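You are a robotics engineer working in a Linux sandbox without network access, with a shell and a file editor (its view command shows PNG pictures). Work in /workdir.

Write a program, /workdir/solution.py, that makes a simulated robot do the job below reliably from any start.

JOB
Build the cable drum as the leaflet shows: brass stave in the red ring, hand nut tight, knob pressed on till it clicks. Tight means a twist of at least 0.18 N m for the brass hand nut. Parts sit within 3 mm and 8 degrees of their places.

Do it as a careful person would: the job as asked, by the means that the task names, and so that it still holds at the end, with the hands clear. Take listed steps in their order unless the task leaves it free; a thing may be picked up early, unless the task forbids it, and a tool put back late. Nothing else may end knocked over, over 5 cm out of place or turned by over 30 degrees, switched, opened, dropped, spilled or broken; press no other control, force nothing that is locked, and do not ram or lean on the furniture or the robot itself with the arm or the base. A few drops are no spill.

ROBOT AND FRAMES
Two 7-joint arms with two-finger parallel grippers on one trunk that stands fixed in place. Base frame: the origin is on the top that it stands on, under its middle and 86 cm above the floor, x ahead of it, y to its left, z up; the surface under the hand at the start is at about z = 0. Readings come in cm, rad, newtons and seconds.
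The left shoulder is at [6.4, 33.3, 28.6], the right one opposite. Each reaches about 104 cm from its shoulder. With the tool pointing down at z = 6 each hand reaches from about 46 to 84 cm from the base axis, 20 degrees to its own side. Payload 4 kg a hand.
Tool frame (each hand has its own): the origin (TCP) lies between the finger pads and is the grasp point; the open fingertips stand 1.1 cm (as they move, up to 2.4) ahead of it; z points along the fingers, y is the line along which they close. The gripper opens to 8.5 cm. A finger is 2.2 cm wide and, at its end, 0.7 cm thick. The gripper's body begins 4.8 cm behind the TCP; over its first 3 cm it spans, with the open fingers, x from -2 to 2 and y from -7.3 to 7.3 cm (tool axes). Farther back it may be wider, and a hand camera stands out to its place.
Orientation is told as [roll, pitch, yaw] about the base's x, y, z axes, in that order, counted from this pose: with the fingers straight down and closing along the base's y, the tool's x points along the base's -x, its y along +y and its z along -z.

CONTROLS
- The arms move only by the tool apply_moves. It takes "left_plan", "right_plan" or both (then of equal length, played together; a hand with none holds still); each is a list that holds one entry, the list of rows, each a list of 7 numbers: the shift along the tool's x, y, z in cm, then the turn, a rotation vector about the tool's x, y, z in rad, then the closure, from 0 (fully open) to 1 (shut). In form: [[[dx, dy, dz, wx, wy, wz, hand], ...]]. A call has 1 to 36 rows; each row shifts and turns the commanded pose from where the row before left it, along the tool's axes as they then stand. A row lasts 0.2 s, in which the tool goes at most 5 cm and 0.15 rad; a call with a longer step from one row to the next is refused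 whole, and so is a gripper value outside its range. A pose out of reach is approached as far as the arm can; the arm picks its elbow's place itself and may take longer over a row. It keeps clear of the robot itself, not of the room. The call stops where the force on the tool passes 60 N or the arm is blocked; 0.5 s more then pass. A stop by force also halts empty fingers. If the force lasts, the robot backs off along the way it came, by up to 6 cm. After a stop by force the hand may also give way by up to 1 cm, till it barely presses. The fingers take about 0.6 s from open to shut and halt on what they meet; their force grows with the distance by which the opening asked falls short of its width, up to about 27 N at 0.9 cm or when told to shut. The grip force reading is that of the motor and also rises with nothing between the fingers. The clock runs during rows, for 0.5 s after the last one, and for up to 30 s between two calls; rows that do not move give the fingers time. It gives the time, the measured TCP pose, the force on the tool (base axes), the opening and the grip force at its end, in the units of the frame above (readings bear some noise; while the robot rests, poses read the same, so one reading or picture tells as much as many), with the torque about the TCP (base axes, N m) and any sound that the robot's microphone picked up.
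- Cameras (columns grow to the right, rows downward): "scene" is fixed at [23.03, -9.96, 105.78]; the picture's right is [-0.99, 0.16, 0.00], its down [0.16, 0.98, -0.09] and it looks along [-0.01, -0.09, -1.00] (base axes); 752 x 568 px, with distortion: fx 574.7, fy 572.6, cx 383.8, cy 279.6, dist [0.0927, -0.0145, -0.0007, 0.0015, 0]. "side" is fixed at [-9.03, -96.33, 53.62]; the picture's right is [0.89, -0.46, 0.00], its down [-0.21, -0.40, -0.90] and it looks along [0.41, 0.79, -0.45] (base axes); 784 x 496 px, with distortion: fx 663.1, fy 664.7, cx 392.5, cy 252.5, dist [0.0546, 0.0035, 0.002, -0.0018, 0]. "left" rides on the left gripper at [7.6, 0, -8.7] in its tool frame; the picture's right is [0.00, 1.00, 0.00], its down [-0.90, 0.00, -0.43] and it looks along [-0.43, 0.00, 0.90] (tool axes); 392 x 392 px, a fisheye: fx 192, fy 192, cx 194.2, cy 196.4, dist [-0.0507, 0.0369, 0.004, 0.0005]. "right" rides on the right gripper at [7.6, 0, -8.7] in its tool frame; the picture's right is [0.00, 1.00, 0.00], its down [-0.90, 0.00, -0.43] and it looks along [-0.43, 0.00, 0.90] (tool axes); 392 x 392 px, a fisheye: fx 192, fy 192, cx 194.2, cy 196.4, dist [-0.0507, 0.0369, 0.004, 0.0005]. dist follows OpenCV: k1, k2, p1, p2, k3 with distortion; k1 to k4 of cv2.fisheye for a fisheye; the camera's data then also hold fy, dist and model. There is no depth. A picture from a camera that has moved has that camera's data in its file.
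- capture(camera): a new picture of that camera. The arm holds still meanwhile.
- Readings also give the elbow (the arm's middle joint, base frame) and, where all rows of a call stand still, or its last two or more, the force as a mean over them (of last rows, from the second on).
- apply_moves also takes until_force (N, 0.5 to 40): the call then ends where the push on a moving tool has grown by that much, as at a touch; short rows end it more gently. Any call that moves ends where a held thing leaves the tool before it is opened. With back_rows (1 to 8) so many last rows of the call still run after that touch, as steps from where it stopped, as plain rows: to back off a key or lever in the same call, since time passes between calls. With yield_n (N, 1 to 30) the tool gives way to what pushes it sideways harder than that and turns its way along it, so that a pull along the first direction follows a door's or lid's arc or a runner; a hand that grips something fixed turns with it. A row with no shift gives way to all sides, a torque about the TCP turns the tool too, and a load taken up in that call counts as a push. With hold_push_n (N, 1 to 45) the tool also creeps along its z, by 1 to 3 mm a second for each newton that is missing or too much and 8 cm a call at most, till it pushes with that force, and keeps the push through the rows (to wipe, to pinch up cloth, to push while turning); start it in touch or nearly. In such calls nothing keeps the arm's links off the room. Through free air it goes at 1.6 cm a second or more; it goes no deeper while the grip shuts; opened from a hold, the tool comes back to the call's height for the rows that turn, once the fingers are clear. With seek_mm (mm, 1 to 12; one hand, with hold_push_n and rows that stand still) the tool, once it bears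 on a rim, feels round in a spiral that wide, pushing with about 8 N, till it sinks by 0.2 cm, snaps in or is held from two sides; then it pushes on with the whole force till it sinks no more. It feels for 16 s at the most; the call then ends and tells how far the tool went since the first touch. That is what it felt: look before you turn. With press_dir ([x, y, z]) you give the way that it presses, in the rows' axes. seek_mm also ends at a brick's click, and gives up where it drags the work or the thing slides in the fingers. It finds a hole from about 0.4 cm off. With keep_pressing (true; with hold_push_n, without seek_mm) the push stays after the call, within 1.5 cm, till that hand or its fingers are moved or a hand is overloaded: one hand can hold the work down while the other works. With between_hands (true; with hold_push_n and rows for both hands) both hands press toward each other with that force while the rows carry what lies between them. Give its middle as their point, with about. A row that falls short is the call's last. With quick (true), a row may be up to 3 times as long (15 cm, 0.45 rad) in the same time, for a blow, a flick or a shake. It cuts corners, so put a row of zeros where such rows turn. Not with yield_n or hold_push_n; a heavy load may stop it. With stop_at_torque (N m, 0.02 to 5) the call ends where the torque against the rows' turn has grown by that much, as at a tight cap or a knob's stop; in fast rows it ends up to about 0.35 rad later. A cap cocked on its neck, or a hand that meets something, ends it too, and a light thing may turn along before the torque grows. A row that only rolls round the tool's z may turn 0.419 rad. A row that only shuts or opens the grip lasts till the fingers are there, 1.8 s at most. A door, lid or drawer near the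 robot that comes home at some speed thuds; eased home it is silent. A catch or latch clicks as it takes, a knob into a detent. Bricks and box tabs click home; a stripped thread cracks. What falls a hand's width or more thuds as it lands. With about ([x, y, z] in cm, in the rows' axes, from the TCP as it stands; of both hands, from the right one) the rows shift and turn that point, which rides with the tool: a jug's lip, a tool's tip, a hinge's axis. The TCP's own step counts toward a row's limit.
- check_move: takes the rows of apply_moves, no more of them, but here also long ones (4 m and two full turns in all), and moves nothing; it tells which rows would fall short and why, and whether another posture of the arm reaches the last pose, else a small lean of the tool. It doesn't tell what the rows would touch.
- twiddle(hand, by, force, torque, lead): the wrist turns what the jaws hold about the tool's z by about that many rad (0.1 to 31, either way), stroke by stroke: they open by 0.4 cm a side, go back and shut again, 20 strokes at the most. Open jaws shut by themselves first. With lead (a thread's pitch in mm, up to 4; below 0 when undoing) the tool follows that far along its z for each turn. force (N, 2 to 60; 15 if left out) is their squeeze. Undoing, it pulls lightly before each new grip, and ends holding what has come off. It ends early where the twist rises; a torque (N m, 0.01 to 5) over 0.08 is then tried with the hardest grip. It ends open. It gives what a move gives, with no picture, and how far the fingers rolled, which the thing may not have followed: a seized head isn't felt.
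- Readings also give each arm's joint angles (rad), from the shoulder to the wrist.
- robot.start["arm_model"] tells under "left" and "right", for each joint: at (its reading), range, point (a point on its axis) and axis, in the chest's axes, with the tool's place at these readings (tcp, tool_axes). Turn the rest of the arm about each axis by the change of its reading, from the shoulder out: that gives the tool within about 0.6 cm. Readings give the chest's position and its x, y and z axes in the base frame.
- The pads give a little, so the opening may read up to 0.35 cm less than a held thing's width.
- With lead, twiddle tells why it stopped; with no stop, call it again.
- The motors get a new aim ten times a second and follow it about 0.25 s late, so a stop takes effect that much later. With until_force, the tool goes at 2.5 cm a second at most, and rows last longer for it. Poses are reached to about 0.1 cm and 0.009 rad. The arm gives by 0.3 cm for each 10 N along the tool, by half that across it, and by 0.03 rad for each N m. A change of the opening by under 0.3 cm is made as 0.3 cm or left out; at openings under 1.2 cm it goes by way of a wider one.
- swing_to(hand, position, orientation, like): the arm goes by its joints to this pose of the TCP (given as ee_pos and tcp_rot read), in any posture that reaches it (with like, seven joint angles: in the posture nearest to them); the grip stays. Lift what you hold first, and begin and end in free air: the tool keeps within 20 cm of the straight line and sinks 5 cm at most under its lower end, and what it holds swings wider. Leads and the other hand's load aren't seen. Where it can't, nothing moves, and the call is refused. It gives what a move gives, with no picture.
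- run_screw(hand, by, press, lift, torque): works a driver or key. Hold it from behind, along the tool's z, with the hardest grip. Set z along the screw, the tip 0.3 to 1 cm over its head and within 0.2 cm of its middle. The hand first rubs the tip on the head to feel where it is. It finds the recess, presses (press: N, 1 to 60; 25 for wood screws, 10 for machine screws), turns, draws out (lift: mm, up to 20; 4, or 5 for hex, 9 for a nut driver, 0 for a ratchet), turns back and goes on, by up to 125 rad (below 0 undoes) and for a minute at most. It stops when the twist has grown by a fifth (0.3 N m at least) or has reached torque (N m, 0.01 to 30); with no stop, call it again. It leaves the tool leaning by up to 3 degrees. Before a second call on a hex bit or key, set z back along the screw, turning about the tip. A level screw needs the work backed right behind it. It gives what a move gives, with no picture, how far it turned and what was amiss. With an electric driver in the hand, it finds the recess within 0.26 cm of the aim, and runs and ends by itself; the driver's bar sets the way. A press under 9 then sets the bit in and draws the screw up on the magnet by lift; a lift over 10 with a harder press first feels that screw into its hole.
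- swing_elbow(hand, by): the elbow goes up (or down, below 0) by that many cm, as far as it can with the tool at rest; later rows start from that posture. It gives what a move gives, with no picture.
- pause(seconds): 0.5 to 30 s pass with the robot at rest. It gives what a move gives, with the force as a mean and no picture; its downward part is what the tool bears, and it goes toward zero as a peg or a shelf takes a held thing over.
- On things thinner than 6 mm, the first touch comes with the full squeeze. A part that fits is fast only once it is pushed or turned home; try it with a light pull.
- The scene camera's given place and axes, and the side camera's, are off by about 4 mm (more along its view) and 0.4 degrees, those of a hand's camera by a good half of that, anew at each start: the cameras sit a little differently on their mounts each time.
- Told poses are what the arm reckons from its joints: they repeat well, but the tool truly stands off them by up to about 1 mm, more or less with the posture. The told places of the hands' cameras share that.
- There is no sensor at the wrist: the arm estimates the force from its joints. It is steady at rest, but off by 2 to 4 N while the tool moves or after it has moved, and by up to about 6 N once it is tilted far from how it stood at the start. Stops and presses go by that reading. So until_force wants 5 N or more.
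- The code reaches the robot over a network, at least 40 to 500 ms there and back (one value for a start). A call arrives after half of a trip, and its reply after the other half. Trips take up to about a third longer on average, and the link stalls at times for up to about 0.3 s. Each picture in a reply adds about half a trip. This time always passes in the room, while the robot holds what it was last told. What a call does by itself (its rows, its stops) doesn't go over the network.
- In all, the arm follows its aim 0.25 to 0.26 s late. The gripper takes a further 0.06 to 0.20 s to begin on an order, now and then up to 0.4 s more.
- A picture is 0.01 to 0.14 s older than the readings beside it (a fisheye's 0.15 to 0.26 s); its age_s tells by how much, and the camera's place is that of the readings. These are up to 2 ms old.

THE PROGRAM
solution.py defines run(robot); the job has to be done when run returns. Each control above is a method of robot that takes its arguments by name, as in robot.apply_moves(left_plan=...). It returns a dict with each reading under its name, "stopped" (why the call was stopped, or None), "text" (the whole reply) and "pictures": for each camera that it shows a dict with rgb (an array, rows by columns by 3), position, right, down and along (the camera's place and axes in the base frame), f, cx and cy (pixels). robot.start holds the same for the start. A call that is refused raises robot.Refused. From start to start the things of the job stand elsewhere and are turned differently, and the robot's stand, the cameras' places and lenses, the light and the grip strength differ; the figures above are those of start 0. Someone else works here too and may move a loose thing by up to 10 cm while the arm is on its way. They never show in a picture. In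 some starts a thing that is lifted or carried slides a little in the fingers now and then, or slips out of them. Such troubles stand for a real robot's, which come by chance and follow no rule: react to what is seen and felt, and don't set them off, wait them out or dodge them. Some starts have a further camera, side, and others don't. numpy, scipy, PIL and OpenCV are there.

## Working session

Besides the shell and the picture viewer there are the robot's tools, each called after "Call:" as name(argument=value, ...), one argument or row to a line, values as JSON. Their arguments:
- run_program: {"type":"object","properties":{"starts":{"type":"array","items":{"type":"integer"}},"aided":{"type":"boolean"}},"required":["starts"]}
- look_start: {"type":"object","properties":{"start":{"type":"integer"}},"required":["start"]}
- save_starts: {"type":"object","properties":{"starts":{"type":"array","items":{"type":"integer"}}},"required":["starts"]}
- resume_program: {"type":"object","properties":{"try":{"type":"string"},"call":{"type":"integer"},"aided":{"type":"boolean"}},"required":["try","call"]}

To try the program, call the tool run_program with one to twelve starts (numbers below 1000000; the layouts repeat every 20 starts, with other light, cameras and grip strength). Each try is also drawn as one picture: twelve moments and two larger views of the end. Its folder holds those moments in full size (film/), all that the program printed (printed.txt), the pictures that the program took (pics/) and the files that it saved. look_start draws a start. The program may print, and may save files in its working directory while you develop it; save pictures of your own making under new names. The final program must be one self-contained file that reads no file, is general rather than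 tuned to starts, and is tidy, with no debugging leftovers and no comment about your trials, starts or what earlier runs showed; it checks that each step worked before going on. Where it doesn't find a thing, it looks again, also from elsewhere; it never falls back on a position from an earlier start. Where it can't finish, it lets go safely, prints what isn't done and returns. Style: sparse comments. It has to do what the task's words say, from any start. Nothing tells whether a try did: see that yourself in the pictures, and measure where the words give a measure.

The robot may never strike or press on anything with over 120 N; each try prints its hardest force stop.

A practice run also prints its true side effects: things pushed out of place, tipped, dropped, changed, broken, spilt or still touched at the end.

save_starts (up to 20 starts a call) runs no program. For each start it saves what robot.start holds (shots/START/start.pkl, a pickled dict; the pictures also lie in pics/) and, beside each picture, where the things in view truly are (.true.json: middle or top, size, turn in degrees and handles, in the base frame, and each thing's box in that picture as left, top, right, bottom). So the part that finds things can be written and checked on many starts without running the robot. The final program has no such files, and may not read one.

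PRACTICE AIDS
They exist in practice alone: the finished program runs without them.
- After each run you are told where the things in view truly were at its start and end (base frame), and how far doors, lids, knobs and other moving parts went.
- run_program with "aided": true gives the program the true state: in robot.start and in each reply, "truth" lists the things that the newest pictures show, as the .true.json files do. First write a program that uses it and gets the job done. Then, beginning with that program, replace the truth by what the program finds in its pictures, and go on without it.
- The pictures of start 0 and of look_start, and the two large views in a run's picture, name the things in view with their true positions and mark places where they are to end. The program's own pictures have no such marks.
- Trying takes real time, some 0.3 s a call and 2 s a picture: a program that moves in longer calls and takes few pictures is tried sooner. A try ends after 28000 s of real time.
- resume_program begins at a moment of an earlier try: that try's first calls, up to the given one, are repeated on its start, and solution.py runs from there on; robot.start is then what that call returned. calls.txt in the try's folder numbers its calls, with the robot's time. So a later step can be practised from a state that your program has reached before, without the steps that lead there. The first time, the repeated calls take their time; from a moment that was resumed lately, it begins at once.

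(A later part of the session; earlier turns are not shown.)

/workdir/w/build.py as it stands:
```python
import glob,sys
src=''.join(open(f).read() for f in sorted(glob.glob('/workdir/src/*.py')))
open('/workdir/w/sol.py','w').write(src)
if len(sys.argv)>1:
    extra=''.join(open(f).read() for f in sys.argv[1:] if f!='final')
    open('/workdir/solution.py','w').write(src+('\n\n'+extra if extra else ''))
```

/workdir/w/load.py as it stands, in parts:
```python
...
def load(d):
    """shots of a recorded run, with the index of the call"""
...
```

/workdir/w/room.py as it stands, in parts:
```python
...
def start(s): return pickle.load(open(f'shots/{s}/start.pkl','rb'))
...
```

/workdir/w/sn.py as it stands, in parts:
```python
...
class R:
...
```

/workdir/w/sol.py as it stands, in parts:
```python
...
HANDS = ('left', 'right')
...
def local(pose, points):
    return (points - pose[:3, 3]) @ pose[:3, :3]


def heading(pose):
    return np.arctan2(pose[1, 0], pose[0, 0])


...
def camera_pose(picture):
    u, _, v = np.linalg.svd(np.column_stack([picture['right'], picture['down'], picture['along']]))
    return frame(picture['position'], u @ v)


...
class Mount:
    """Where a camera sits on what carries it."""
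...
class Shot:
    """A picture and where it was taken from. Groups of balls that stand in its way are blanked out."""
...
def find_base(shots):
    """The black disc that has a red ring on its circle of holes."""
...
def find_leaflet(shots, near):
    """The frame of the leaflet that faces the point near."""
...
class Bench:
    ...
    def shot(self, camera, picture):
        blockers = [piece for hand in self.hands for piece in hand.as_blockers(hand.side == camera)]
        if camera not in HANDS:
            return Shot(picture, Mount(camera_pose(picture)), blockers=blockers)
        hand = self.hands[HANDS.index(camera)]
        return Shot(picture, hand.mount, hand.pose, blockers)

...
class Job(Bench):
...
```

```bash
cd /workdir; cat src/80_grip.py src/60_hand.py
```

```text
# ---------------------------------------------------------------- the steps and their grips

TURNS = 24
SPINS = np.array([spin(angle) for angle in around(TURNS)])
CRUISE = 10.5
GRAZE = 0.17  # how much nearer than to other things the fingertips may come to what a part lies on

Grip = namedtuple('Grip', 'cost width opening poses')  # the tool's poses on a part, at each turn about it
Plan = namedtuple('Plan', 'cost pose grip turn way posture')  # the part's pose, the way up, the posture at its top


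def with_openings(cost, width, poses):
    return [Grip(cost, width, width + 1.8, poses), Grip(cost + 0.7, width, width + 0.8, poses)]


def band_grips(body, width, band, best_lean, place=0.0, spins=SPINS, extra=0.0, roll=0.0):
    """Grips across a band of the body, about an upright axis at x = place."""
    low, high = band
    tip, line, grips = tip_depth(width), np.linspace(low, high, 21)[:, None] * EZ, []
    heights = np.linspace(low, high, 7)[3:6] if high - low > 2 else [(low + high) / 2]
    itself, balls = [Thing(body, np.eye(4))], hand_balls(width + 0.6)
    for lean, height, across, depth in itertools.product(
            np.radians(np.arange(-105, 106, 15)), heights, (0, -0.5, 0.5), (0.05, 0.2, 0.35, 0.55, 0.8, 1.2)):
        tool = frame(EZ * height, TOOL_DOWN @ turn(EY * lean)) @ spin(roll) @ frame((across, 0, depth - tip))
        x, _, z = local(tool, line).T
        inside = np.minimum(1.1 - np.abs(x), tip - z)
        held = np.mean(inside > 0) * (high - low) / min(high - low, 2.0)
        poses = frame(EX * place) @ spins @ tool
        if (held > 0.4 and inside.max() > min(0.3, (high - low) / 2)
                and hand_clearance(itself, poses, balls, floor=-99).min() > 0.12):
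            weak = 2.5 * (1 - min(held, 1)) + 1.5 * max(0.8 - inside.max(), 0) + 0.3 * abs(across)
            grips += with_openings(extra + weak + 0.1 * (high - height) + 1.5 * abs(lean - best_lean), width, poses)
    return grips


def end_grips(body):
    """Grips from one end face to the other."""
    tool = frame(body.middle, np.column_stack([EY, EZ, EX]))
    return [grip for depth in (0.1, 0.6) for grip in with_openings(
        2 - depth, body.height, SPINS @ tool @ frame(EZ * (depth - tip_depth(body.height))))]


class Step:
    """A part, its seat in the drum, and the band of it that is pinched. Heights count from the seat.

    mouth: where the part meets its guide. catch: below this it is on its last guide. early: where it may be let go.
    folds, play: in how many ways it fits about its axis, and how loosely. lean: the fingers' best slant to that axis.
    """

    def __init__(self, body, seat, width, band, lean, catch, mouth=None, early=0.0, folds=TURNS, play=0.0):
        self.body, self.seat, self.width, self.band, self.lean = body, frame(seat), width, band, lean
        self.catch, self.early, self.folds, self.play = catch, early, folds, play
        self.mouth = mouth or BASE.height - seat[2]
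        self.hover = max(self.mouth + 3, CRUISE - seat[2])

    @cached_property
    def grips(self):
        if self.body is CRANK:
            return sorted((grip for x in (0, 1.5, 3) for grip in band_grips(
                CRANK, self.width - 0.11 * x, self.band, self.lean, x, SPINS[::12], 0.05 * x * x)), key=cost_of)
        spins = SPINS[2::4] if self.body is SPROCKET else SPINS  # the sprocket's hub has six flats
        return sorted(band_grips(self.body, self.width, self.band, self.lean, 0.0, spins), key=cost_of)

    @cached_property
    def any_grips(self):
        """Also those that only serve to move the part elsewhere."""
        more = end_grips(self.body) if self.body in (*TWO_ENDED, KNOB) else []
        if self.body is KNOB:
            more += [grip for roll in (-0.5, 0.5) for grip in band_grips(KNOB, self.width, self.band, 1.3, roll=roll)]
        if self.body is CRANK:
            more += band_grips(CRANK, 0.76, (1.0, 2.9), 0.0, CRANK_THROW)
        if self.body in STAVES:
            more += band_grips(self.body, 0.64, (5.95, 6.8), 1.2, extra=1.0)
        return sorted(self.grips + more, key=cost_of)


STEPS = (
    [Step(SLEEVE, (0, 0, 1.2), 2.6, (0, 5), 0.6, catch=9.0)]
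    + [Step(SILVER_STAVE if i else BRASS_STAVE, (*HOLES[i], 0.3), 1.4, (0.9, 5.9), 0.0, catch=0.5, mouth=0.9)
       for i in (1, 2, 3, 4, 5, 0)]
    + [Step(FLANGE, (0, 0, 6.2), 3.4, (0.7, 2.2), 0.5, catch=0.55, folds=6, play=0.025),
       Step(BEARING, (0, 0, 8.4), 3.5, (0, 1), 0.25, catch=1.9),
       Step(COLLAR, (0, 0, 9.4), 2.6, (0, 1.4), 0.25, catch=0.95),
       Step(SPROCKET, (0, 0, 10.8), 2.6, (0.45, 1.3), 0.25, catch=1.6, folds=6, play=0.06),
       Step(CRANK, (0, 0, 12.1), 2.7, (0, 0.9), 0.25, catch=0.45, folds=1, play=0.05),
       Step(WASHER, (0, 0, 13.0), 2.6, (0, 0.4), 0.25, catch=1.2, early=0.35),
       Step(NUT, (0, 0, 13.4), 3.2, (0.65, 1.6), 0.0, catch=1.1, early=0.75),
       Step(KNOB, (CRANK_THROW, 0, 13.0), 3.0, (1.8, 2.4), 0.0, catch=1.0, mouth=2.0, early=0.15)])


def step_for(body):
    return next(step for step in STEPS if step.body is body)


def alike(part):
    """The poses that a part may be taken to have."""
    return [part.pose] + [turned(part.body, part.pose, turn(np.pi * EX))] * (part.body in TWO_ENDED)


def ways_up(tools, rise, slant=0.0):
    """For each tool pose, shifts that lead it up by rise with the fingers on either side of a part.

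    With slant, the way bends toward the tool's own axis once the part is off the ground.
    """
    closing = tools[:, :3, 1]
    ups = unit(EZ - closing * closing[:, 2:])
    backs = unit((1 - slant) * ups - slant * tools[:, :3, 2])
    lengths = (np.maximum(rise, CRUISE + 2.4 - tools[:, 2, 3]) - 1.3) / np.maximum(backs[:, 2], 0.7)
    further = lengths[:, None, None] * np.array([0, 0, 0.2, 0.45, 0.7, 1])[:, None] * backs[:, None]
    return further + 1.3 * (np.arange(6) > 0)[:, None] * ups[:, None]


def reachings(hand, things, goals, ways, gaps, costs=0.0, start=None):
    """(cost, goal's index, posture at the way's top) for the goals that the hand can go down to along their ways."""
    balls, index = sweep_balls(*gaps), np.arange(len(goals))
    trays = [thing for thing in things if thing.body in TRAYS]
    beside = [thing for thing in things if thing.body not in TRAYS]
    solid = beside + [Thing(tray.body, raised(tray.pose, -GRAZE)) for tray in trays]
    for stage in range(5):
        index = index[hand_clearance(solid, shifted(goals[index], ways[index, stage]), balls, 0.2, -GRAZE) > 0.1]
        if not len(index):
            return []
    crowding = 1 - hand_clearance(beside, goals[index], balls, 1.0, -99)
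    grazing = 0.1 - hand_clearance(trays, goals[index], balls, 0.1)
    costs = np.broadcast_to(costs, len(goals))[index] + 1.5 * crowding + 5 * grazing
    options = hand.options(things, shifted(goals[index], ways[index, 5]), costs, balls, 0.5, start)
    if not options:
        return []
    costs, chosen, tops = map(np.array, zip(*options))
    index, q, fine = index[chosen], tops, True
    for stage in (4, 3, 2, 0):
        before, (q, miss) = q, hand.arm.solve(shifted(goals[index], ways[index, stage]), q, 4)
        fine &= (miss < 0.05) & (hand.arm.room_to_turn(q) > 0.08) & (np.abs(q - before).max(1) < 0.5)
    fine &= clearance(things, hand.arm.limbs(q), LIMB_RADII) > 1.0
    costs += hand.arm.strain(q)
    return [(costs[i], index[i], tops[i]) for i in np.argsort(costs) if fine[i]]


def picks(hand, things, drum, part, grip, slant, failed):
    """Plans to take the part with this grip, the best first. Tool poses like the failed ones cost more."""
    threaded = drum.distance(part.middle) < 0.5 and part.middle[2] > 3
    rise = (BASE.height + 2 if threaded else CRUISE) - lowest(part.body, part.pose)
    plans = []
    for pose in alike(part):
        tools = pose @ grip.poses
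        ways = ways_up(tools, rise, slant)
        costs = grip.cost + slant + sum(3.0 * ((tools * tool)[:, :3, :3].sum((1, 2)) > 2.85) for tool in failed)
        plans += [Plan(cost, pose, grip, i, ways[i], top) for cost, i, top in
                  reachings(hand, things, tools, ways, (grip.opening, grip.width), costs)]
    return sorted(plans, key=cost_of)


def seatings(hand, things, drum, step, tools, width, start=None):
    """Reachings for tool poses that have the part on its seat or, failing that, well on its guide."""
    mouth = carry(drum.pose @ step.seat, EZ * (step.mouth + 0.5))
    blind = drum.hides((tools @ hand.mount.pose)[:, :3, 3], mouth)
    for rise in np.unique(np.minimum(step.early + np.array([0, 0.4, 0.8]), step.catch)):
        goals = shifted(tools, EZ * rise)
        options = reachings(hand, things, goals, ways_up(goals, step.hover - rise), (width + 0.8, width),
                            2 * blind + 3 * (rise - step.early), start)
        if options:
            break
    return options


def plan_to_seat(hand, things, drum, step, part, failed):
    """The best plan to take the part in a way in which it can also be seated, or None."""
    plans, seat = [], drum.pose @ step.seat
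    for slant, grip in itertools.product((0.0, 1.0), step.grips):
        if plans and grip.cost + 4 * slant + 2 > min(plans, key=cost_of).cost:
            continue
        found = picks(hand, things, drum, part, grip, slant, failed)[:16]
        ends = found and seatings(hand, things, drum, step, seat @ grip.poses, grip.width, found[0].posture)
        for plan in found:
            onward = [cost + 0.15 * np.abs(top - plan.posture).max() for cost, i, top in ends
                      if (i - plan.turn) % max(len(grip.poses) // step.folds, 1) == 0]
            if onward:
                plans.append(plan._replace(cost=plan.cost + min(onward)))
    return min(plans, key=cost_of, default=None)


def layings(hand, things, spots, tool, load, width):
    """(tool pose, way, posture at its top) to lay the load on one of the spots, as upright as it can be left."""
    held = tool @ load.pose
    axis = held[:3, 2] * (-1 if load.body in TWO_ENDED and held[2, 2] < 0 else 1)
    toward = unit(axis[:2]) if abs(axis[2]) < 0.9 else unit(np.cross(tool[:3, 1], EZ)[:2])
    for lean in np.radians(LAYING_TILTS.get(load.body, (0, 90))):
        sides = (1, -1) if abs(axis[2]) > 0.9 and abs(tilt(held) - lean) > 0.5 else (1,)
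        axes = [np.r_[side * toward * np.sin(max(lean, 0.01)), np.cos(lean)] for side in sides]
        poses = [frame(rot=swing(axis, goal) @ held[:3, :3]) @ frame(-load.body.middle) for goal in axes]
        poses = [raised(pose, 0.1 - lowest(load.body, pose)) @ inverse(load.pose) for pose in poses]
        tools = np.concatenate([frame(spot) @ SPINS[::2] @ pose for spot in spots for pose in poses])
        ways = ways_up(tools, CRUISE)
        costs = np.linspace(0, 1.5, len(tools))
        for _, i, top in reachings(hand, things, tools, ways, (width + 0.8, width), costs)[:8]:
            yield tools[i], ways[i], top


def plan_to_move(hand, things, drum, part, spots, failed):
    """A plan to take the part in any way in which it can be laid on one of the spots, or None."""
    for slant, grip in itertools.product((0.0, 1.0), step_for(part.body).any_grips):
        for plan in picks(hand, things, drum, part, grip, slant, failed)[:2]:
            tool = grip.poses[plan.turn]
            if next(layings(hand, things, spots, plan.pose @ tool, Thing(part.body, inverse(tool)), grip.width), None):
                return plan
    return None


# ---------------------------------------------------------------- the robot

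OPEN, TOUCH = 8.52, 8
HAND_CAMERA = frame((7.58, 0, -8.73), Rotation.from_euler('xyz', (-0.4437, 0, np.pi / 2)).as_matrix())
TRUNK = [rod((0, 0, 0), (0, 0, 5), 4.9), rod((0, 0, 5), (0, 0, 9), 3.5), rod((-1.2, 0, 11), (-30, 0, 130), 2.4),
         Thing(Body('bracket', [box(-12.5, 6.6, -3.1, 3.1, 8.5, 13)]), np.eye(4))]


def stages(start, end, pace=1.0, roll=0.13):
    """Poses along the straight way from start to end, at most pace cm and roll rad apart."""
    distance, angle = apart(start, end)
    count = int(max(distance / pace, angle / roll)) + 1
    return [between(start, end, (i + 1) / count) for i in range(count)]


class Link:
    """The robot with its latest readings and what it has heard."""

    def __init__(self, robot):
        self.robot, self.readings, self.sounds = robot, robot.start, ''

    def call(self, control, **arguments):
        try:
            self.readings = getattr(self.robot, control)(**arguments)
        except self.robot.Refused as refusal:
            raise Unreachable(f'{control} was refused: {refusal}') from refusal
        self.sounds += str(self.readings.get('heard') or '')
        return self.readings['stopped']


class Hand:
    """One arm with its gripper and camera. load is what it holds, placed in the tool frame."""

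    def __init__(self, link, side):
        self.link, self.side = link, side
        start = link.readings
        chest = frame(start['chest position'], np.array(start['chest axes']).T)
        self.arm = Arm(start['arm_model'][side], chest)
        self.mount = Mount(HAND_CAMERA)
        self.closure, self.load, self.settled = 0.0, None, True
        foot = self.arm.points[0] * (1, 1, 0)
        self.column = [rod(foot, foot + 22 * EZ, 5.0), rod(foot + 22 * EZ, foot + 34 * EZ, 7.0)]

    def reading(self, name):
        return np.array(self.link.readings[f'{self.side}_{name}'], float)

    @property
    def pose(self):
        rot = Rotation.from_euler('xyz', self.reading('tcp_rot')).as_matrix()
        return frame(self.reading('ee_pos'), rot @ TOOL_DOWN)

    @property
    def posture(self):
        return self.reading('joint angles')

    @property
    def gap(self):
        return float(self.reading('finger_gap'))

    @property
    def balls(self):
        return hand_balls(self.gap, self.load)

    def as_obstacle(self):
        shoulder, elbow, wrist = self.arm.joints(self.arm.links(self.posture))[0][1::2]
        ends = ((shoulder, elbow, 7), (elbow, wrist, 6.5), (wrist, carry(self.pose, -3 * EZ), 9.5))
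        return self.column + [rod(a - 6 * unit(b - a), b + 6 * unit(b - a), radius, 2.0) for a, b, radius in ends]

    def as_blockers(self, jaws_only):
        pieces = jaw_pieces(round(self.gap, 1)) + ([] if jaws_only else [WRIST])
        limbs = np.column_stack([self.arm.limbs(self.posture), LIMB_RADII])
        return ([np.column_stack([placed(self.pose, piece), piece[:, 3]]) for piece in pieces]
                + ([] if jaws_only else [limbs[:5], limbs[4:]]))

    def follow(self, poses, **options):
        """Leads the tool through the poses, one a row. Gives the reason if it was stopped."""
        self.settled = False
        for first in range(0, len(poses), 34):
            rows, last = [], self.pose
            for pose in poses[first:first + 34]:
                step = inverse(last) @ pose
                rows.append([*map(float, step[:3, 3]), *map(float, turn_vector(step[:3, :3])), self.closure])
                last = pose
            stopped = self.link.call('apply_moves', **{f'{self.side}_plan': [rows]}, **options)
            if stopped:
                return stopped
        return None

    def glide(self, *goals, pace=3.0, **options):
        ways = [stages(a, b, pace) for a, b in zip([self.pose, *goals], goals)]
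        return self.follow(sum(ways, []), **options)

    def ease(self, *goals, pace=1.0):
        """Glides to the goals, and raises Trouble at a touch."""
        stopped = self.glide(*goals, pace=pace, until_force=TOUCH)
        if stopped:
            raise Trouble(f'the hand was stopped: {stopped}')

    @property
    def twist(self):
        """The torque against a clockwise turn, seen from above. It is off by an amount that changes slowly."""
        return self.reading('torque')[2]

    @property
    def holds(self):
        return self.load is not None and self.gap > 0.3

    @property
    def held(self):
        return Thing(self.load.body, self.pose @ self.load.pose)

    def open_to(self, gap):
        self.closure = float(np.clip(1 - gap / OPEN, 0, 1))
        return self.follow([self.pose])

    def swing(self, posture, pose):
        self.settled = False
        return self.link.call('swing_to', hand=self.side, position=pose[:3, 3].tolist(), like=posture.tolist(),
                              orientation=Rotation.from_matrix(pose[:3, :3] @ TOOL_DOWN).as_euler('xyz').tolist())

    def traced(self, things, posture, poses, balls, room):
        """The posture at the end of a glide through the poses, if that keeps room from the things."""
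        path = self.arm.trace(posture, poses)
        return path[-1] if path is not None and self.arm.clearance(things, path[1:], balls).min() > room else None

    def travel(self, things, posture):
        """Goes to the posture by a clear way: along straight lines where the arm can, else by its joints."""
        for via in self.arm.route(things, self.posture, posture, self.balls):
            pose = self.arm.tool(via)
            room = min(1.8, self.arm.clearance(things, np.array([self.posture, via]), self.balls).min() - 0.2)
            end = self.traced(things, self.posture, stages(self.pose, pose, 1.5, 0.07), self.balls, room)
            if end is not None and np.abs(end - via).max() < 0.25:
                stopped = self.glide(pose, pace=2.0 if self.load else 4.0)
            else:
                stopped = self.swing(via, pose)
            if stopped:
                raise Trouble(f'the arm was stopped on its way: {stopped}')

    def options(self, things, goals, costs, balls, room, start=None):
        """(cost, goal's index, posture) for the goals that can be reached with room to spare, the cheapest first."""
        goals, costs = np.asarray(goals), np.asarray(costs, float)
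        index = np.flatnonzero(hand_clearance(things, goals, balls, room + 0.1) > room)
        if not len(index):
            return []
        postures = self.arm.postures(goals[index])
        row, column = np.nonzero(~np.isnan(postures[..., 0]))
        index, postures = index[row], postures[row, column]
        gaps = clearance(things, self.arm.limbs(postures), LIMB_RADII, 6.0)
        steps = np.abs(postures - (self.posture if start is None else start))
        costs = (costs[index] + self.arm.strain(postures) + 0.1 * (6 - gaps) + 0.25 * steps.max(1) + 0.05 * steps.sum(1)
                 + 0.4 * np.abs(postures[:, 2]))
        return [(costs[i], index[i], postures[i]) for i in np.argsort(costs) if gaps[i] > 1.5]

    def viewpoints(self, target, distance):
        """Tool poses from which the camera has the target well in view, and how far each leans."""
        leans = [np.zeros(3)] + list(with_z(polar(0.4, around(6)), 0))
        rots = np.array([turn(lean) @ turn(EZ * yaw) @ TOOL_DOWN for lean in leans for yaw in around(12)])
        reach = self.mount.pose[:3, 3] + distance * unit(np.array((-0.15, 0, 1)))
        return np.array([frame(target - rot @ reach, rot) for rot in rots]), np.arccos(-rots[:, 2, 2].clip(-1, 1))
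```

```bash
cd /workdir; cat w/k2.py; cat w/pl.py; cat w/m1.py; cat w/drop.py; ls runs | tail -30
```

```text
from pl import *
def state(run,s,survey):
    st=pickle.load(open(f'shots/{s%20}/start.pkl','rb')); j=Job(R(st)); N=numbers(run)
    fixed=[]
    for f in glob.glob(f'runs/{run}/pics/000_s*.png'):
        p=json.load(open(f[:-4]+'.json')); p['rgb']=cv2.imread(f)[...,::-1].copy(); fixed.append(Shot(p,Mount(camera_pose(p))))
    j.base=find_base(fixed); j.set_room(find_leaflet(fixed,j.base.middle))
    j.hand=j.worker=min(j.hands,key=lambda h:np.linalg.norm(h.arm.shoulder-j.base.middle))
    j.survey=lambda:None; j.shots=[pshot(run,n,8.5,j.hand.mount) for n in N[1:10]]; j.find_trays(); j.loose=[]
    j.seated=STEPS[:survey]; j.base=j.drum_with(j.seated); return j
if __name__=='__main__':
    run='015_start68'; j=state(run,68,14); N=[n for n in numbers(run) if n>=481]
    true=np.array([54.1,10.2,1.4]); print('leaflet frame',local(j.leaflet,true),'base',local(j.leaflet,j.base.middle))
    S={n:pshot(run,n,0.0,j.hand.mount) for n in N}
    print({n:(round(float(np.linalg.norm(s.eye-true))),bool(s.shows(true[None],j.known())[0])) for n,s in S.items()})
    vis=[s for s in S.values() if s.shows(true[None],j.known())[0]]; vis.sort(key=lambda s:np.linalg.norm(s.eye-true))
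    for k in (2,8,14,len(N)):
        t=time.time(); p=j.patch(list(S.values())[:k],6); sp,sc=p.spots(*TELLTALES[KNOB],[t for t in j.known() if t.body not in TRAYS])
        i=np.linalg.norm(sp-true,axis=1).argmin(); print(k,'rank',i,sp[i],sc[i],'best',sp[0],sc[0],time.time()-t)
    t=time.time(); f,w=find_part(KNOB,p,j.known()); print(f.middle,w,time.time()-t)
    f,w=recognise(KNOB,true,vis[:4],j.known()); print(f.middle,w,bare_around(f,vis[:4],j.fixtures()),np.degrees(tilt(f.pose)))
    show(vis[:6],[f],true,10)
    pickle.dump((j.leaflet,j.base.pose,[(t.body.name,t.pose) for t in j.trays],f.pose),open('/tmp/k2.pkl','wb'))
"""from pl import * : shots from a run's pics/ folder (told camera poses)"""
from sn import *
import json,os
def pic(run,n):
    f=glob.glob(f'/workdir/runs/{run}/pics/{n:03d}_*.png')[0]; p=json.load(open(f[:-4]+'.json')); p['rgb']=cv2.imread(f)[...,::-1].copy(); return p
def pshot(run,n,gap=0.0,mount=None):
    p=pic(run,n); tool=camera_pose(p)@inverse(HAND_CAMERA)
    return Shot(p,mount or Mount(HAND_CAMERA),tool,[np.column_stack([placed(tool,b),b[:,3]]) for b in jaw_pieces(gap)])
def numbers(run): return sorted({int(os.path.basename(f)[:3]) for f in glob.glob(f'/workdir/runs/{run}/pics/*.png')})
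# random resting places of a dropped part: can it be taken?
import subprocess,sys; subprocess.run([sys.executable,'w/build.py'])
from t9 import *
import sol
def rest(body,pose,things):
    things=[t for t in things if t.distance(carry(pose,body.middle)+EZ)<body.reach+2]
    best=None
    for p in np.radians(np.arange(-30,31,3)):
        ax=np.cross(EZ,pose[:3,2]) if tilt(pose)>.5 else pose[:3,1]; mid=carry(pose,body.middle); P=frame(mid,turn(unit(ax)*p))@frame(-mid)@pose
        pts=carry(P,np.vstack([body.hull,body.skin[0]])[::2]); zs=np.arange(0,2.6,.05)-pts[:,2].min()
        ok=clearance(things,pts[None]+zs[:,None,None]*EZ,0.,limit=.1,floor=-9)>0
        if not ok[-1]: return None
        z=zs[len(ok)-np.argmin(ok[::-1])] if not ok.all() else zs[0]
        if best is None or z<best[0]-1e-6: best=z,raised(P,z),p
    return best[1] if abs(best[2])<.5 else None
def scene(k,name):
    rng=np.random.default_rng(k); s=k%20; m,b=setup(s); b.__class__=Fake; B.append(b); b.line=''; m.r['stopped']=None
    n=int(rng.integers(1,7)) if name=='stave' else [x.body.name for x in STEPS].index(name)
    for st in STEPS[:n]:
        b.loose.remove([t for t in b.loose if t.body is st.body][0]); b.on_its_seat(st)
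    st=STEPS[n]; src=[t for t in b.loose if t.body is st.body][0]; b.loose.remove(src)
    while True:
        u=max(rng.uniform(-1,1.1),0); at=src.middle*(1-u)+carry(b.base.pose@st.seat,np.zeros(3))*u+rng.normal(0,4.5,3); at[2]=0
        tl=np.radians({KNOB:104,SLEEVE:90,COLLAR:90*rng.integers(2),NUT:rng.choice([0,90,180])}.get(st.body,90 if st.body.height>4 else 0))
        pose=frame(at)@spin(rng.uniform(0,6.3))@frame(rot=turn(EY*tl))@frame(-st.body.middle)
        pose=rest(st.body,pose,b.known()+b.room)
        if pose is not None: break
    part=Thing(st.body,pose); b.t=time.time(); b.loose.insert(0,part); return m,b,st,part
def one(k):
    m,b,st,part=scene(k,sys.argv[1]); t0=time.time(); res='-'
    if plan_to_seat(b.hand,b.around_part(part),b.base,st,part,[]): res='seat'
    else:
        spots=b.free_spots(st.body)
        for h in (b.worker,b.other(b.worker)):
            p=plan_to_move(h,b.around_part(part,h),b.base,part,spots,[])
            if p: res=f'move{p.grip.width:.1f}'+'*'*(h is not b.worker); break
        else:
            if hasattr(sol,'plan_to_push') and any(plan_to_push(h,b.around_part(part,h),part,spots,[]) for h in b.hands): res='push'
    r=np.hypot(*(part.middle-b.base.middle)[:2])
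    if 1: print(k,res,'r %.1f z %.1f tilt %.0f'%(r,part.middle[2],np.degrees(tilt(part.pose))),'n',STEPS.index(st),[t.body.name[:9] for t in b.known()+b.room if t is not part and t.distance(carry(part.pose,part.body.hull)).min()<1.5],'%.0fs'%(time.time()-t0),flush=True)
    return res
if __name__=='__main__':
    import collections
    with Pool(2) as p: print(collections.Counter(p.map(one,eval(sys.argv[2]),1)))

# practice only: drops parts on purpose, and goes on after an impasse
class _X: rng=None; rows=None; tried=set(); p=0.5
def _drop(s):
    _X.rows=None; h=s.held; _say('DROP',h.body.name,h.middle,brief=True)
    _follow(s,[s.pose]); s.closure=float(np.clip(1-(s.gap+1.2)/OPEN,0,1)); _follow(s,[s.pose]*2); s.closure=1.0; _follow(s,[s.pose])
    return 'injected slip'
_follow,_swing=Hand.follow,Hand.swing
def _f(s,poses,**k):
    if _X.rows is not None and s.load:
        if k: _X.rows=None
        elif len(poses)>=_X.rows: return _follow(s,poses[:_X.rows]) or _drop(s)
        else: _X.rows-=len(poses)
    return _follow(s,poses,**k)
def _s(s,*a):
    r=_swing(s,*a)
    if _X.rows is not None and s.load:
        _X.rows-=8
        if _X.rows<=0: return r or _drop(s)
    return r
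Hand.follow,Hand.swing=_f,_s
def _b(s,part,plan):
    _X.rows=None
    if _D.step not in _X.tried and _X.rng.random()<_X.p: _X.rows=int(_X.rng.integers(2,8) if _X.rng.random()<.55 else _X.rng.integers(8,22))
    _X.tried.add(_D.step)
_wrap(Job,'take',_b)
_install=Job.install
def _i(s,step):
    _X.rng=_X.rng or np.random.default_rng(int(s.link.robot.start['pictures']['scene']['rgb'].sum()))
    try: _install(s,step)
    except Impasse as e:
        _D.fails.append(f'[{len(_D.R.log)}] IMPASSE {e}')
        if step.body in (NUT,KNOB) or s.hand.load or 'drum' in str(e): raise
        s.lost=None
Job.install=_i
Job.tighten=Job.press_on=lambda s,step:None
013_start26
013_start27
013_start29
013_start33
013_start35
013_start36
014_start40
014_start41
014_start42
014_start43
014_start44
014_start45
014_start46
014_start47
014_start48
014_start49
014_start53
014_start55
015_start60
015_start61
015_start62
015_start63
015_start64
015_start65
015_start66
015_start67
015_start68
015_start69
015_start70
015_start71
```

```bash
cd /workdir; cat src/40_find.py
```

```text
# ---------------------------------------------------------------- finding things

def seen_as(shots, points, stuff, others=()):
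    """How much each point looks like the stuff, on average over the shots that show it, and how many do."""
    flat = points.reshape(-1, 3)
    total, count = np.zeros((2, len(flat)))
    for shot in shots:
        shown = shot.shows(flat, others)
        total += shown * likeness(shot.tones_at(flat), stuff)
        count += shown
    return (total / (count + 0.3)).reshape(points.shape[:-1]), count.reshape(points.shape[:-1])


class Patch:
    """A grid of points over a stretch of the bench, with their tones in each shot."""

    def __init__(self, shots, origin, xs, ys, heights=(1, 2, 3, 5, 6, 8), pitch=0.3):
        self.shots, self.pitch, self.views = shots, pitch, []
        lines = np.arange(*xs, pitch), np.arange(*ys, pitch), heights
        self.grid = carry(origin, np.stack(np.meshgrid(*lines, indexing='ij'), -1))
        points = self.grid.reshape(-1, 3)
        for shot in shots:
            sharpness = shot.focal[0] / np.linalg.norm(points - shot.eye, axis=1)
            index = np.flatnonzero(sharpness > 3)
            uv = shot.project(points[index]).astype(np.float32)
            self.views.append((index, uv, (sharpness[index] / 6) ** 2, sample(shot.tones, uv)))

    def spots(self, stuff, radius, top=9.0, others=()):
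        """The places up to top that look most like a blot of the stuff with this radius, and how much."""
        total, count = np.zeros((2, self.grid.size // 3))
        for shot, (index, uv, weights, tones) in zip(self.shots, self.views):
            free = sample(shot.without(others), uv) > 0
            total[index] += weights * free * likeness(tones, stuff)
            count[index] += weights * np.where(free, 1, 0.3)
        like, size = (total / (count + 0.5)).reshape(self.grid.shape[:-1]), radius / self.pitch
        score = ndimage.gaussian_filter(like, (0.55 * size, 0.55 * size, 0))
        score -= 0.8 * ndimage.gaussian_filter(like, (1.3 * size, 1.3 * size, 0))
        score[self.grid[..., 2] > top] = -1
        width = 2 * int(0.7 * size) + 1
        peaks = score == ndimage.maximum_filter(score, (width, width, 5))
        order = np.argsort(-score[peaks])[:40]
        return self.grid[peaks][order], score[peaks][order]


def best_views(shots, point, radius, others, count=4):
    ring = point + with_z(polar(radius, around(8)), 0.5)
    worth = [shot.shows(ring, others).mean() ** 2 * shot.focal[0] / np.linalg.norm(shot.eye - point) for shot in shots]
    return [shots[i] for i in np.argsort(worth)[::-1][:count] if worth[i] > max(1.5, 0.4 * max(worth))]


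def turned(body, pose, rot):
    """The pose after a turn about the body's own axes through its middle."""
    return pose @ frame(body.middle, rot) @ frame(-body.middle)


def lowest(body, pose):
    return carry(pose, body.hull)[:, 2].min()


TRIAL_TILTS = {FLANGE: (0, 6, 12, 20), KNOB: (0, 30, 60, 90, 105, 125, 145, 162, 180), SPROCKET: (0, 15, 30, 160, 180)}


def attitudes(body):
    """Turns to try first, and further turns to try on the best of them."""
    if body is CRANK:
        return ([turn(EZ * yaw) for yaw in around(36)],
                [turn(EZ * yaw) @ turn(EY * pitch) @ turn(EX * roll)
                 for yaw in (0, np.pi) for pitch in (-0.2, 0, 0.2) for roll in around(16)])
    tilts = np.radians(TRIAL_TILTS.get(body, (0, 55, 75, 90) if body.height > 4 else (0, 20, 40, 65, 90)))
    first = [turn(EZ * yaw) @ turn(EY * lean) @ turn(-EZ * yaw) for lean in tilts
             for yaw in around(1 + int(np.sqrt(np.sin(lean)) * (9 + 4 * body.reach)))]
    if body is SPROCKET:
        first += [turn(EZ * yaw) for yaw in (0.13, 0.26, 0.39)]
    further = {FLANGE: around(96)[:16], SPROCKET: around(72)[:12]}.get(body, (0,))
    return first, [turn(EZ * yaw) for yaw in further] + [turn(EX * np.pi)] * (body is NUT)


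def merit(found, shots, others):
    """From 0 to 1, how well edges and colours bear out a fit, and how well it rests on something and in nothing."""
    lines = max(slide(found.body, found.pose, shots, np.zeros((1, 3)), others)[1], 0)
    points, normals, _ = found.body.skin
    gaps = clearance(others, carry(found.pose, points - 0.15 * normals)[:, None], 0.0)
    resting = np.mean(gaps > 0) ** 2 / (1 + (max(gaps.min() - 0.15, 0) / 0.7) ** 4)
    return np.sqrt(found.support * lines * colouring(found, shots, others)) * resting


LEVELS = np.array([0, 1, 1.2, 1.8, 2, 6.9])
STEADY_TILTS = {KNOB: (0, 104), NUT: (0, 90, 180), SPROCKET: (0, 180), CRANK: (0,), FLANGE: (0,)}


def steady_tilt(body, pose):
    """The nearest tilt at which the body can lie on a level face."""
    return min(np.radians(STEADY_TILTS.get(body, (0, 90, 180))), key=lambda angle: abs(angle - tilt(pose)))


def settle(body, pose, shots, others):
    """The fit and its merit, lying steadily on a level face unless the shots speak against that."""
    free = fit(body, pose, shots, FREE, (4, 3, 3, 2, 2, 1.5, 1.5), others)
    pose, steady = free.pose, steady_tilt(body, free.pose)
    fits = [(free, 0.6 if body.height > 4 and np.sin(tilt(pose)) < 0.6 else 0.9)]
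    if abs(steady - tilt(pose)) < (0.8 if body is KNOB else 0.35):
        axis = np.r_[unit(pose[:2, 2]) * np.sin(steady), np.cos(steady)]
        pose = turned(body, pose, swing(EZ, axis @ pose[:3, :3]))
        gaps = LEVELS - lowest(body, pose)
        fits += [(fit(body, raised(pose, gap), shots, FLAT, others=others), 1.0) for gap in sorted(gaps, key=abs)[:2]]
    return max(((found, weight * merit(found, shots, others)) for found, weight in fits), key=merit_of)


def recognise(body, spot, shots, others, origins=()):
    """The fit near the spot in which the body best suits the shots, and its merit."""
    first, further = attitudes(body)
    near = [thing for thing in others if thing.distance(spot) < 9]

    def best_of(poses, shifts):
        plain, *guesses = (slide(body, pose, shots[:3], shifts, near) for pose in poses)
        return [settle(body, pose, shots, near) for pose, _ in [plain] + sorted(guesses, key=merit_of)[-3:]]

    poses = [frame(spot, rot) @ frame(-body.middle) for rot in first]
    level, heights = (6.9, (0,)) if spot[2] > 7 else (1.8, (-1.8, -1.3, -0.8, 0))
    fits = best_of([raised(pose, level - lowest(body, pose)) for pose in poses],
                   window(0.8 + 0.25 * body.reach, 0.25, heights))
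    for origin in origins:
        if np.hypot(*(origin.middle - spot)[:2]) < 2:
            found = fit(body, slide(body, origin.pose, shots, window(0.45, 0.15), near)[0], shots, FLAT, others=near)
            fits.append((found, merit(found, shots, near)))
    if len(further) > 1:
        pose = max(fits, key=merit_of)[0].pose
        fits += best_of([turned(body, pose, rot) for rot in further], window(0.4, 0.2, (-0.5, 0, 0.5)))
    return max(fits, key=merit_of)


SURE, PLAUSIBLE, DOUBTFUL = 0.36, 0.22, 0.14
TELLTALES = {  # the stuff, radius and greatest height of the blot by which a part is noticed
    FLANGE: (BLACK, 5.5, 2), CRANK: (ORANGE, 2.5, 3), COLLAR: (BLUE, 1.3, 3), BEARING: (RED, 1.8, 3),
    NUT: (BRASS, 1.6, 3), KNOB: (BLACK, 1.5, 3), SPROCKET: (STEEL, 2.4, 3), WASHER: (STEEL, 1.3, 3),
    SLEEVE: (STEEL, 1.5, 6), BRASS_STAVE: (AMBER, 1.2, 3), SILVER_STAVE: (STEEL, 1.2, 3)}


def bare_around(found, shots, others):
    """The share of a fringe around the fit that shows wood. It is low for a piece of some larger thing."""
    wood = count = 20
    for shot in shots:
        outside = np.ones_like(shot.clear)
        shot.blank(outside, carry(found.pose, found.body.hull))
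        width = 1 + max(2, round(0.9 * shot.focal[0] / np.linalg.norm(found.middle - shot.eye)))
        fringe = (cv2.erode(outside, None) > cv2.erode(outside, None, iterations=width)) & (shot.without(others) > 0)
        wood, count = wood + np.sum(likeness(shot.tones[fringe], WOOD) > 0.15), count + fringe.sum()
    return wood / count


def find_part(body, patch, others, hints=(), origins=()):
    """The part and its merit, free of the others: on the patch, at one of the hints, or as one of the origins lay."""
    masked = [thing for thing in others if thing.body not in TRAYS]
    spots, scores = patch.spots(*TELLTALES[body], masked)
    leads = [(origin.middle, 1.0) for origin in origins] + [*zip(spots[:10], scores / max(scores[0], 0.02))]
    best = None, 0.0
    for spot, share in leads + [(hint, 1.0) for hint in hints]:
        shots = best_views(patch.shots, spot, TELLTALES[body][1], others)
        if shots and share > 0.25:
            found, worth = recognise(body, spot, shots, others, origins)
            worth *= share ** 0.3 * bare_around(found, shots, masked) ** 1.5
            best = max(best, (found, worth), key=merit_of)
        if best[1] > SURE:
            break
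    return best


def best_on_guide(body, poses, shots, drum):
    """The best fit of a part on the drum that starts from one of the poses, and its merit."""
    fits = [fit(body, pose, shots, ON_A_GUIDE, others=[drum]) for pose in poses]
    return max(((found, np.sqrt(found.support * colouring(found, shots, [drum]))) for found in fits), key=merit_of)


def hexagon_agrees(pose, shot):
    """Whether the corners of the sprocket's hole point as the pose says, and not a tooth further on."""
    angles = around(72)
    corners, face = (carry(pose, with_z(polar(radius, angles), SPROCKET.height)) for radius in (0.69, 1.05))
    return np.linalg.norm(shot.tones_at(corners) - shot.tones_at(face), axis=1) @ np.cos(6 * angles) < 0


def rolled_knob(pose, closing, shot, others):
    """The pose of a gripped knob, whose ball may have rolled between the fingers as they closed."""
    ball, axis = carry(pose, KNOB.solids[0].centre), unit(np.cross(closing, pose[:3, 2]))
    shifts = np.outer(np.linspace(-0.12, 0.12, 7), closing)
    angles = np.linspace(-0.3, 0.3, 13)
    poses = [frame(ball, turn(axis * angle)) @ frame(-ball) @ pose for angle in angles]
    scores = np.array([slide(KNOB, pose, [shot], shifts, others)[1] for pose in poses])
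    return poses[np.argmax(scores + 0.04 * np.isclose(angles, 0))]


def find_tray(body, spots, shots, others):
    """The tray whose frame stands under one of the spots, with what belongs on it."""
    for spot in spots:
        views = best_views(shots, spot, 8, others)
        guesses = [slide(body, frame(spot * (1, 1, 0)) @ spin(yaw), views[:3], window(0.75, 0.25), others)
                   for yaw in around(120)]
        found = fit(body, max(guesses, key=merit_of)[0], views, FLAT, (4, 3, 2, 1.5), others)
        if found.support > 0.36:
            return found
    return None


def find_base(shots):
    """The black disc that has a red ring on its circle of holes."""
    angles, best = around(72), (0.02, None)
    centres, scores = Patch(shots, np.eye(4), (0, 85), (-65, 65), [1.2], 0.8).spots(BLACK, 6.5)
    for centre, score in zip(centres[:8], scores):
        red = seen_as(shots, centre + with_z(polar(4.2, angles), 0)[:, None] + with_z(polar(0.8, around(8)), 0), RED)[0]
        red = ndimage.gaussian_filter1d(red.mean(1), 1.5, mode='wrap')
        if score * np.ptp(red) > best[0]:
            best = score * np.ptp(red), frame(centre * (1, 1, 0)) @ spin(angles[red.argmax()] + np.pi / 2)
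    if best[1] is None:
        return None
    pose = max((slide(BASE, best[1] @ spin(a), shots, window(2.2, 0.2)) for a in np.linspace(-0.4, 0.4, 11)),
               key=merit_of)[0]
    return fit(BASE, pose, shots, FLAT, (4, 3, 2, 2))


def find_leaflet(shots, near):
    """The frame of the leaflet that faces the point near."""
    def lattice(xs, ys):
        return with_z(np.array(list(itertools.product(xs, ys))), 0)

    paper = carry(SHEET_LEAN, lattice((0.8, 4, 9, 15), np.linspace(-19.5, 19.5, 9)))
    wood = np.vstack([lattice((-1, -3), np.linspace(-19.5, 19.5, 9)), lattice((1, 4), (-24, -22, 22, 24))])

    def best_of(poses):
        turned = np.swapaxes(poses[:, :3, :3], 1, 2)
        score = 0
        for points, sign in ((paper, 1), (wood, -1)):
            points = points @ turned + poses[:, None, :3, 3]
            score = score + sign * (seen_as(shots, points, PAPER)[0] - seen_as(shots, points, WOOD)[0]).mean(1)
        return poses[score.argmax()], score.max()

    def refined(pose):
        for step in (1.2, 0.4):
            pose, score = best_of(np.array([pose @ frame((x * step, y * step * 1.5, 0)) @ spin(a * step * 0.03)
                                            for x, y, a in itertools.product(range(-3, 4), repeat=3)]))
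        return pose, score

    shifts = np.array([frame((x, y, 0)) for x in np.arange(9, 40, 1.5) for y in np.arange(-40, 41, 4.0)])
    guesses = sorted((best_of(frame(near * (1, 1, 0)) @ spin(a) @ shifts) for a in around(45)), key=merit_of)
    pose, score = max((refined(guess) for guess, _ in guesses[-5:]), key=merit_of)
    return pose if score > 0.5 else None
```

```bash
cd /workdir; export OMP_NUM_THREADS=1; python3 w/build.py; ls runs/015_start68 | head; ls runs/015_start68/pics | head -8; cat runs/015_start68/printed.txt | tail; cat w/sn.py | head -40; cat > w/k3.py <<'E'
from pl import *
import sys
run='015_start68'
for blockers in (0,1):
    st=pickle.load(open('shots/8/start.pkl','rb')); j=Job(R(st))
    fixed=[]
    for f in sorted(glob.glob(f'runs/{run}/pics/000_*.png')):
        cam=f.split('_')[-1][:-4]
        if cam in HANDS: continue
        p=json.load(open(f[:-4]+'.json')); p['rgb']=cv2.imread(f)[...,::-1].copy(); fixed.append(j.shot(cam,p) if blockers else Shot(p,Mount(camera_pose(p))))
    b=find_base(fixed); L=find_leaflet(fixed,b.middle); print(len(fixed),b.middle,L[:3,3],np.degrees(heading(L)),local(L,b.middle),local(L,np.array([54.1,10.2,1.4])))
st=pickle.load(open('shots/8/start.pkl','rb')); j=Job(R(st)); sh=[j.shot(c,p) for c,p in st['pictures'].items()]; b=find_base(sh); L=find_leaflet(sh,b.middle); print(b.middle,L[:3,3],np.degrees(heading(L)),local(L,b.middle))
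E
cd /workdir; PYTHONPATH=w python3 w/k3.py
```

```text
calls.txt
film
film.png
pics
printed.txt
solution.py
000_left.json
000_left.png
000_right.json
000_right.png
000_scene.json
000_scene.png
000_side.json
000_side.png
Stopped: the knob is not in sight. Not done: knob.
"""from sn import * ; j,Z=snap('013_33_236') : a Job of the current sources in the saved state"""
import sys,pickle,glob,subprocess,time
subprocess.run([sys.executable,'/workdir/w/build.py']); sys.path.insert(0,'/workdir/w')
import sol; from sol import *
np.set_printoptions(precision=2,suppress=True,linewidth=200)
BODIES={b.name:b for b in vars(sol).values() if isinstance(b,Body) and b not in (FULL_RACK,FULL_POST)}
TRUE={'flanged drum shaft':BASE,'brass stave':BRASS_STAVE,'silver stave':SILVER_STAVE,'long sleeve':SLEEVE,'top flange':FLANGE,'red ball bearing':BEARING,'blue collar':COLLAR,'drum sprocket':SPROCKET,'orange crank arm':CRANK,'thick washer':WASHER,'brass hand nut':NUT,'black crank knob':KNOB}
class R:
    Refused=Exception
    def __init__(s,st): s.start=st
def snap(name):
    Z=pickle.load(open(f'/workdir/snaps/{name}.pkl','rb')); j=Job(R(Z['start'])); T=lambda t:t and Thing(BODIES[t[0]],t[1])
    j.set_room(Z['leaflet']); body=BASE
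    for i in Z['seated']: body=body.joined(STEPS[i].body,STEPS[i].seat[:3,3])
    j.base=Thing(body,Z['base']); j.trays=[T(t) for t in Z['trays']]; j.loose=[T(t) for t in Z['loose']]; j.lost=T(Z['lost'])
    j.hand=j.hands[HANDS.index(Z['hand'])]; j.worker=j.hands[HANDS.index(Z['worker'])]
    for h,m in zip(j.hands,Z['mounts']): h.mount.pose=m
    j.hand.load=T(Z['load']); by={}
    for call,cam,(pic,readings,truth) in Z['shots']:
        j.link.readings=readings; by[call]=j.shot(cam,pic); by[call].truth=truth
    j.link.readings=Z['readings']; j.shots=list(by.values())[:9]; j.by=by
    return j,Z
def show(shots,things,at,half=6,size=300,out='pics/v.png'):
    ims=[]
    for sh in shots:
        cc=sh.project(np.array(at,float)); k=size/2/(half*sh.focal[0]/np.linalg.norm(sh.eye-at))
        A=np.array([[k,0,size/2-k*cc[0]],[0,k,size/2-k*cc[1]]]); im=np.ascontiguousarray(cv2.warpAffine(sh.rgb,A,(size,size),flags=cv2.INTER_CUBIC))
        for t,c in zip(things,[(0,255,0),(255,0,255),(0,255,255)]*9):
            for u in sh.outline(t.body,t.pose)[1]*k+A[:,2]: cv2.circle(im,tuple(int(x) for x in u),0,c,-1)
        ims.append(im)
    im=np.hstack(ims)
    if out: cv2.imwrite(out,im[...,::-1])
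    return imTraceback (most recent call last):
  File "/workdir/w/k3.py", line 1, in <module>
    from pl import *
  File "/workdir/w/pl.py", line 2, in <module>
    from sn import *
  File "/workdir/w/sn.py", line 4, in <module>
    import sol; from sol import *
    ^^^^^^^^^^
  File "/workdir/w/sol.py", line 9, in <module>
    import cv2
ModuleNotFoundError: No module named 'cv2'
```

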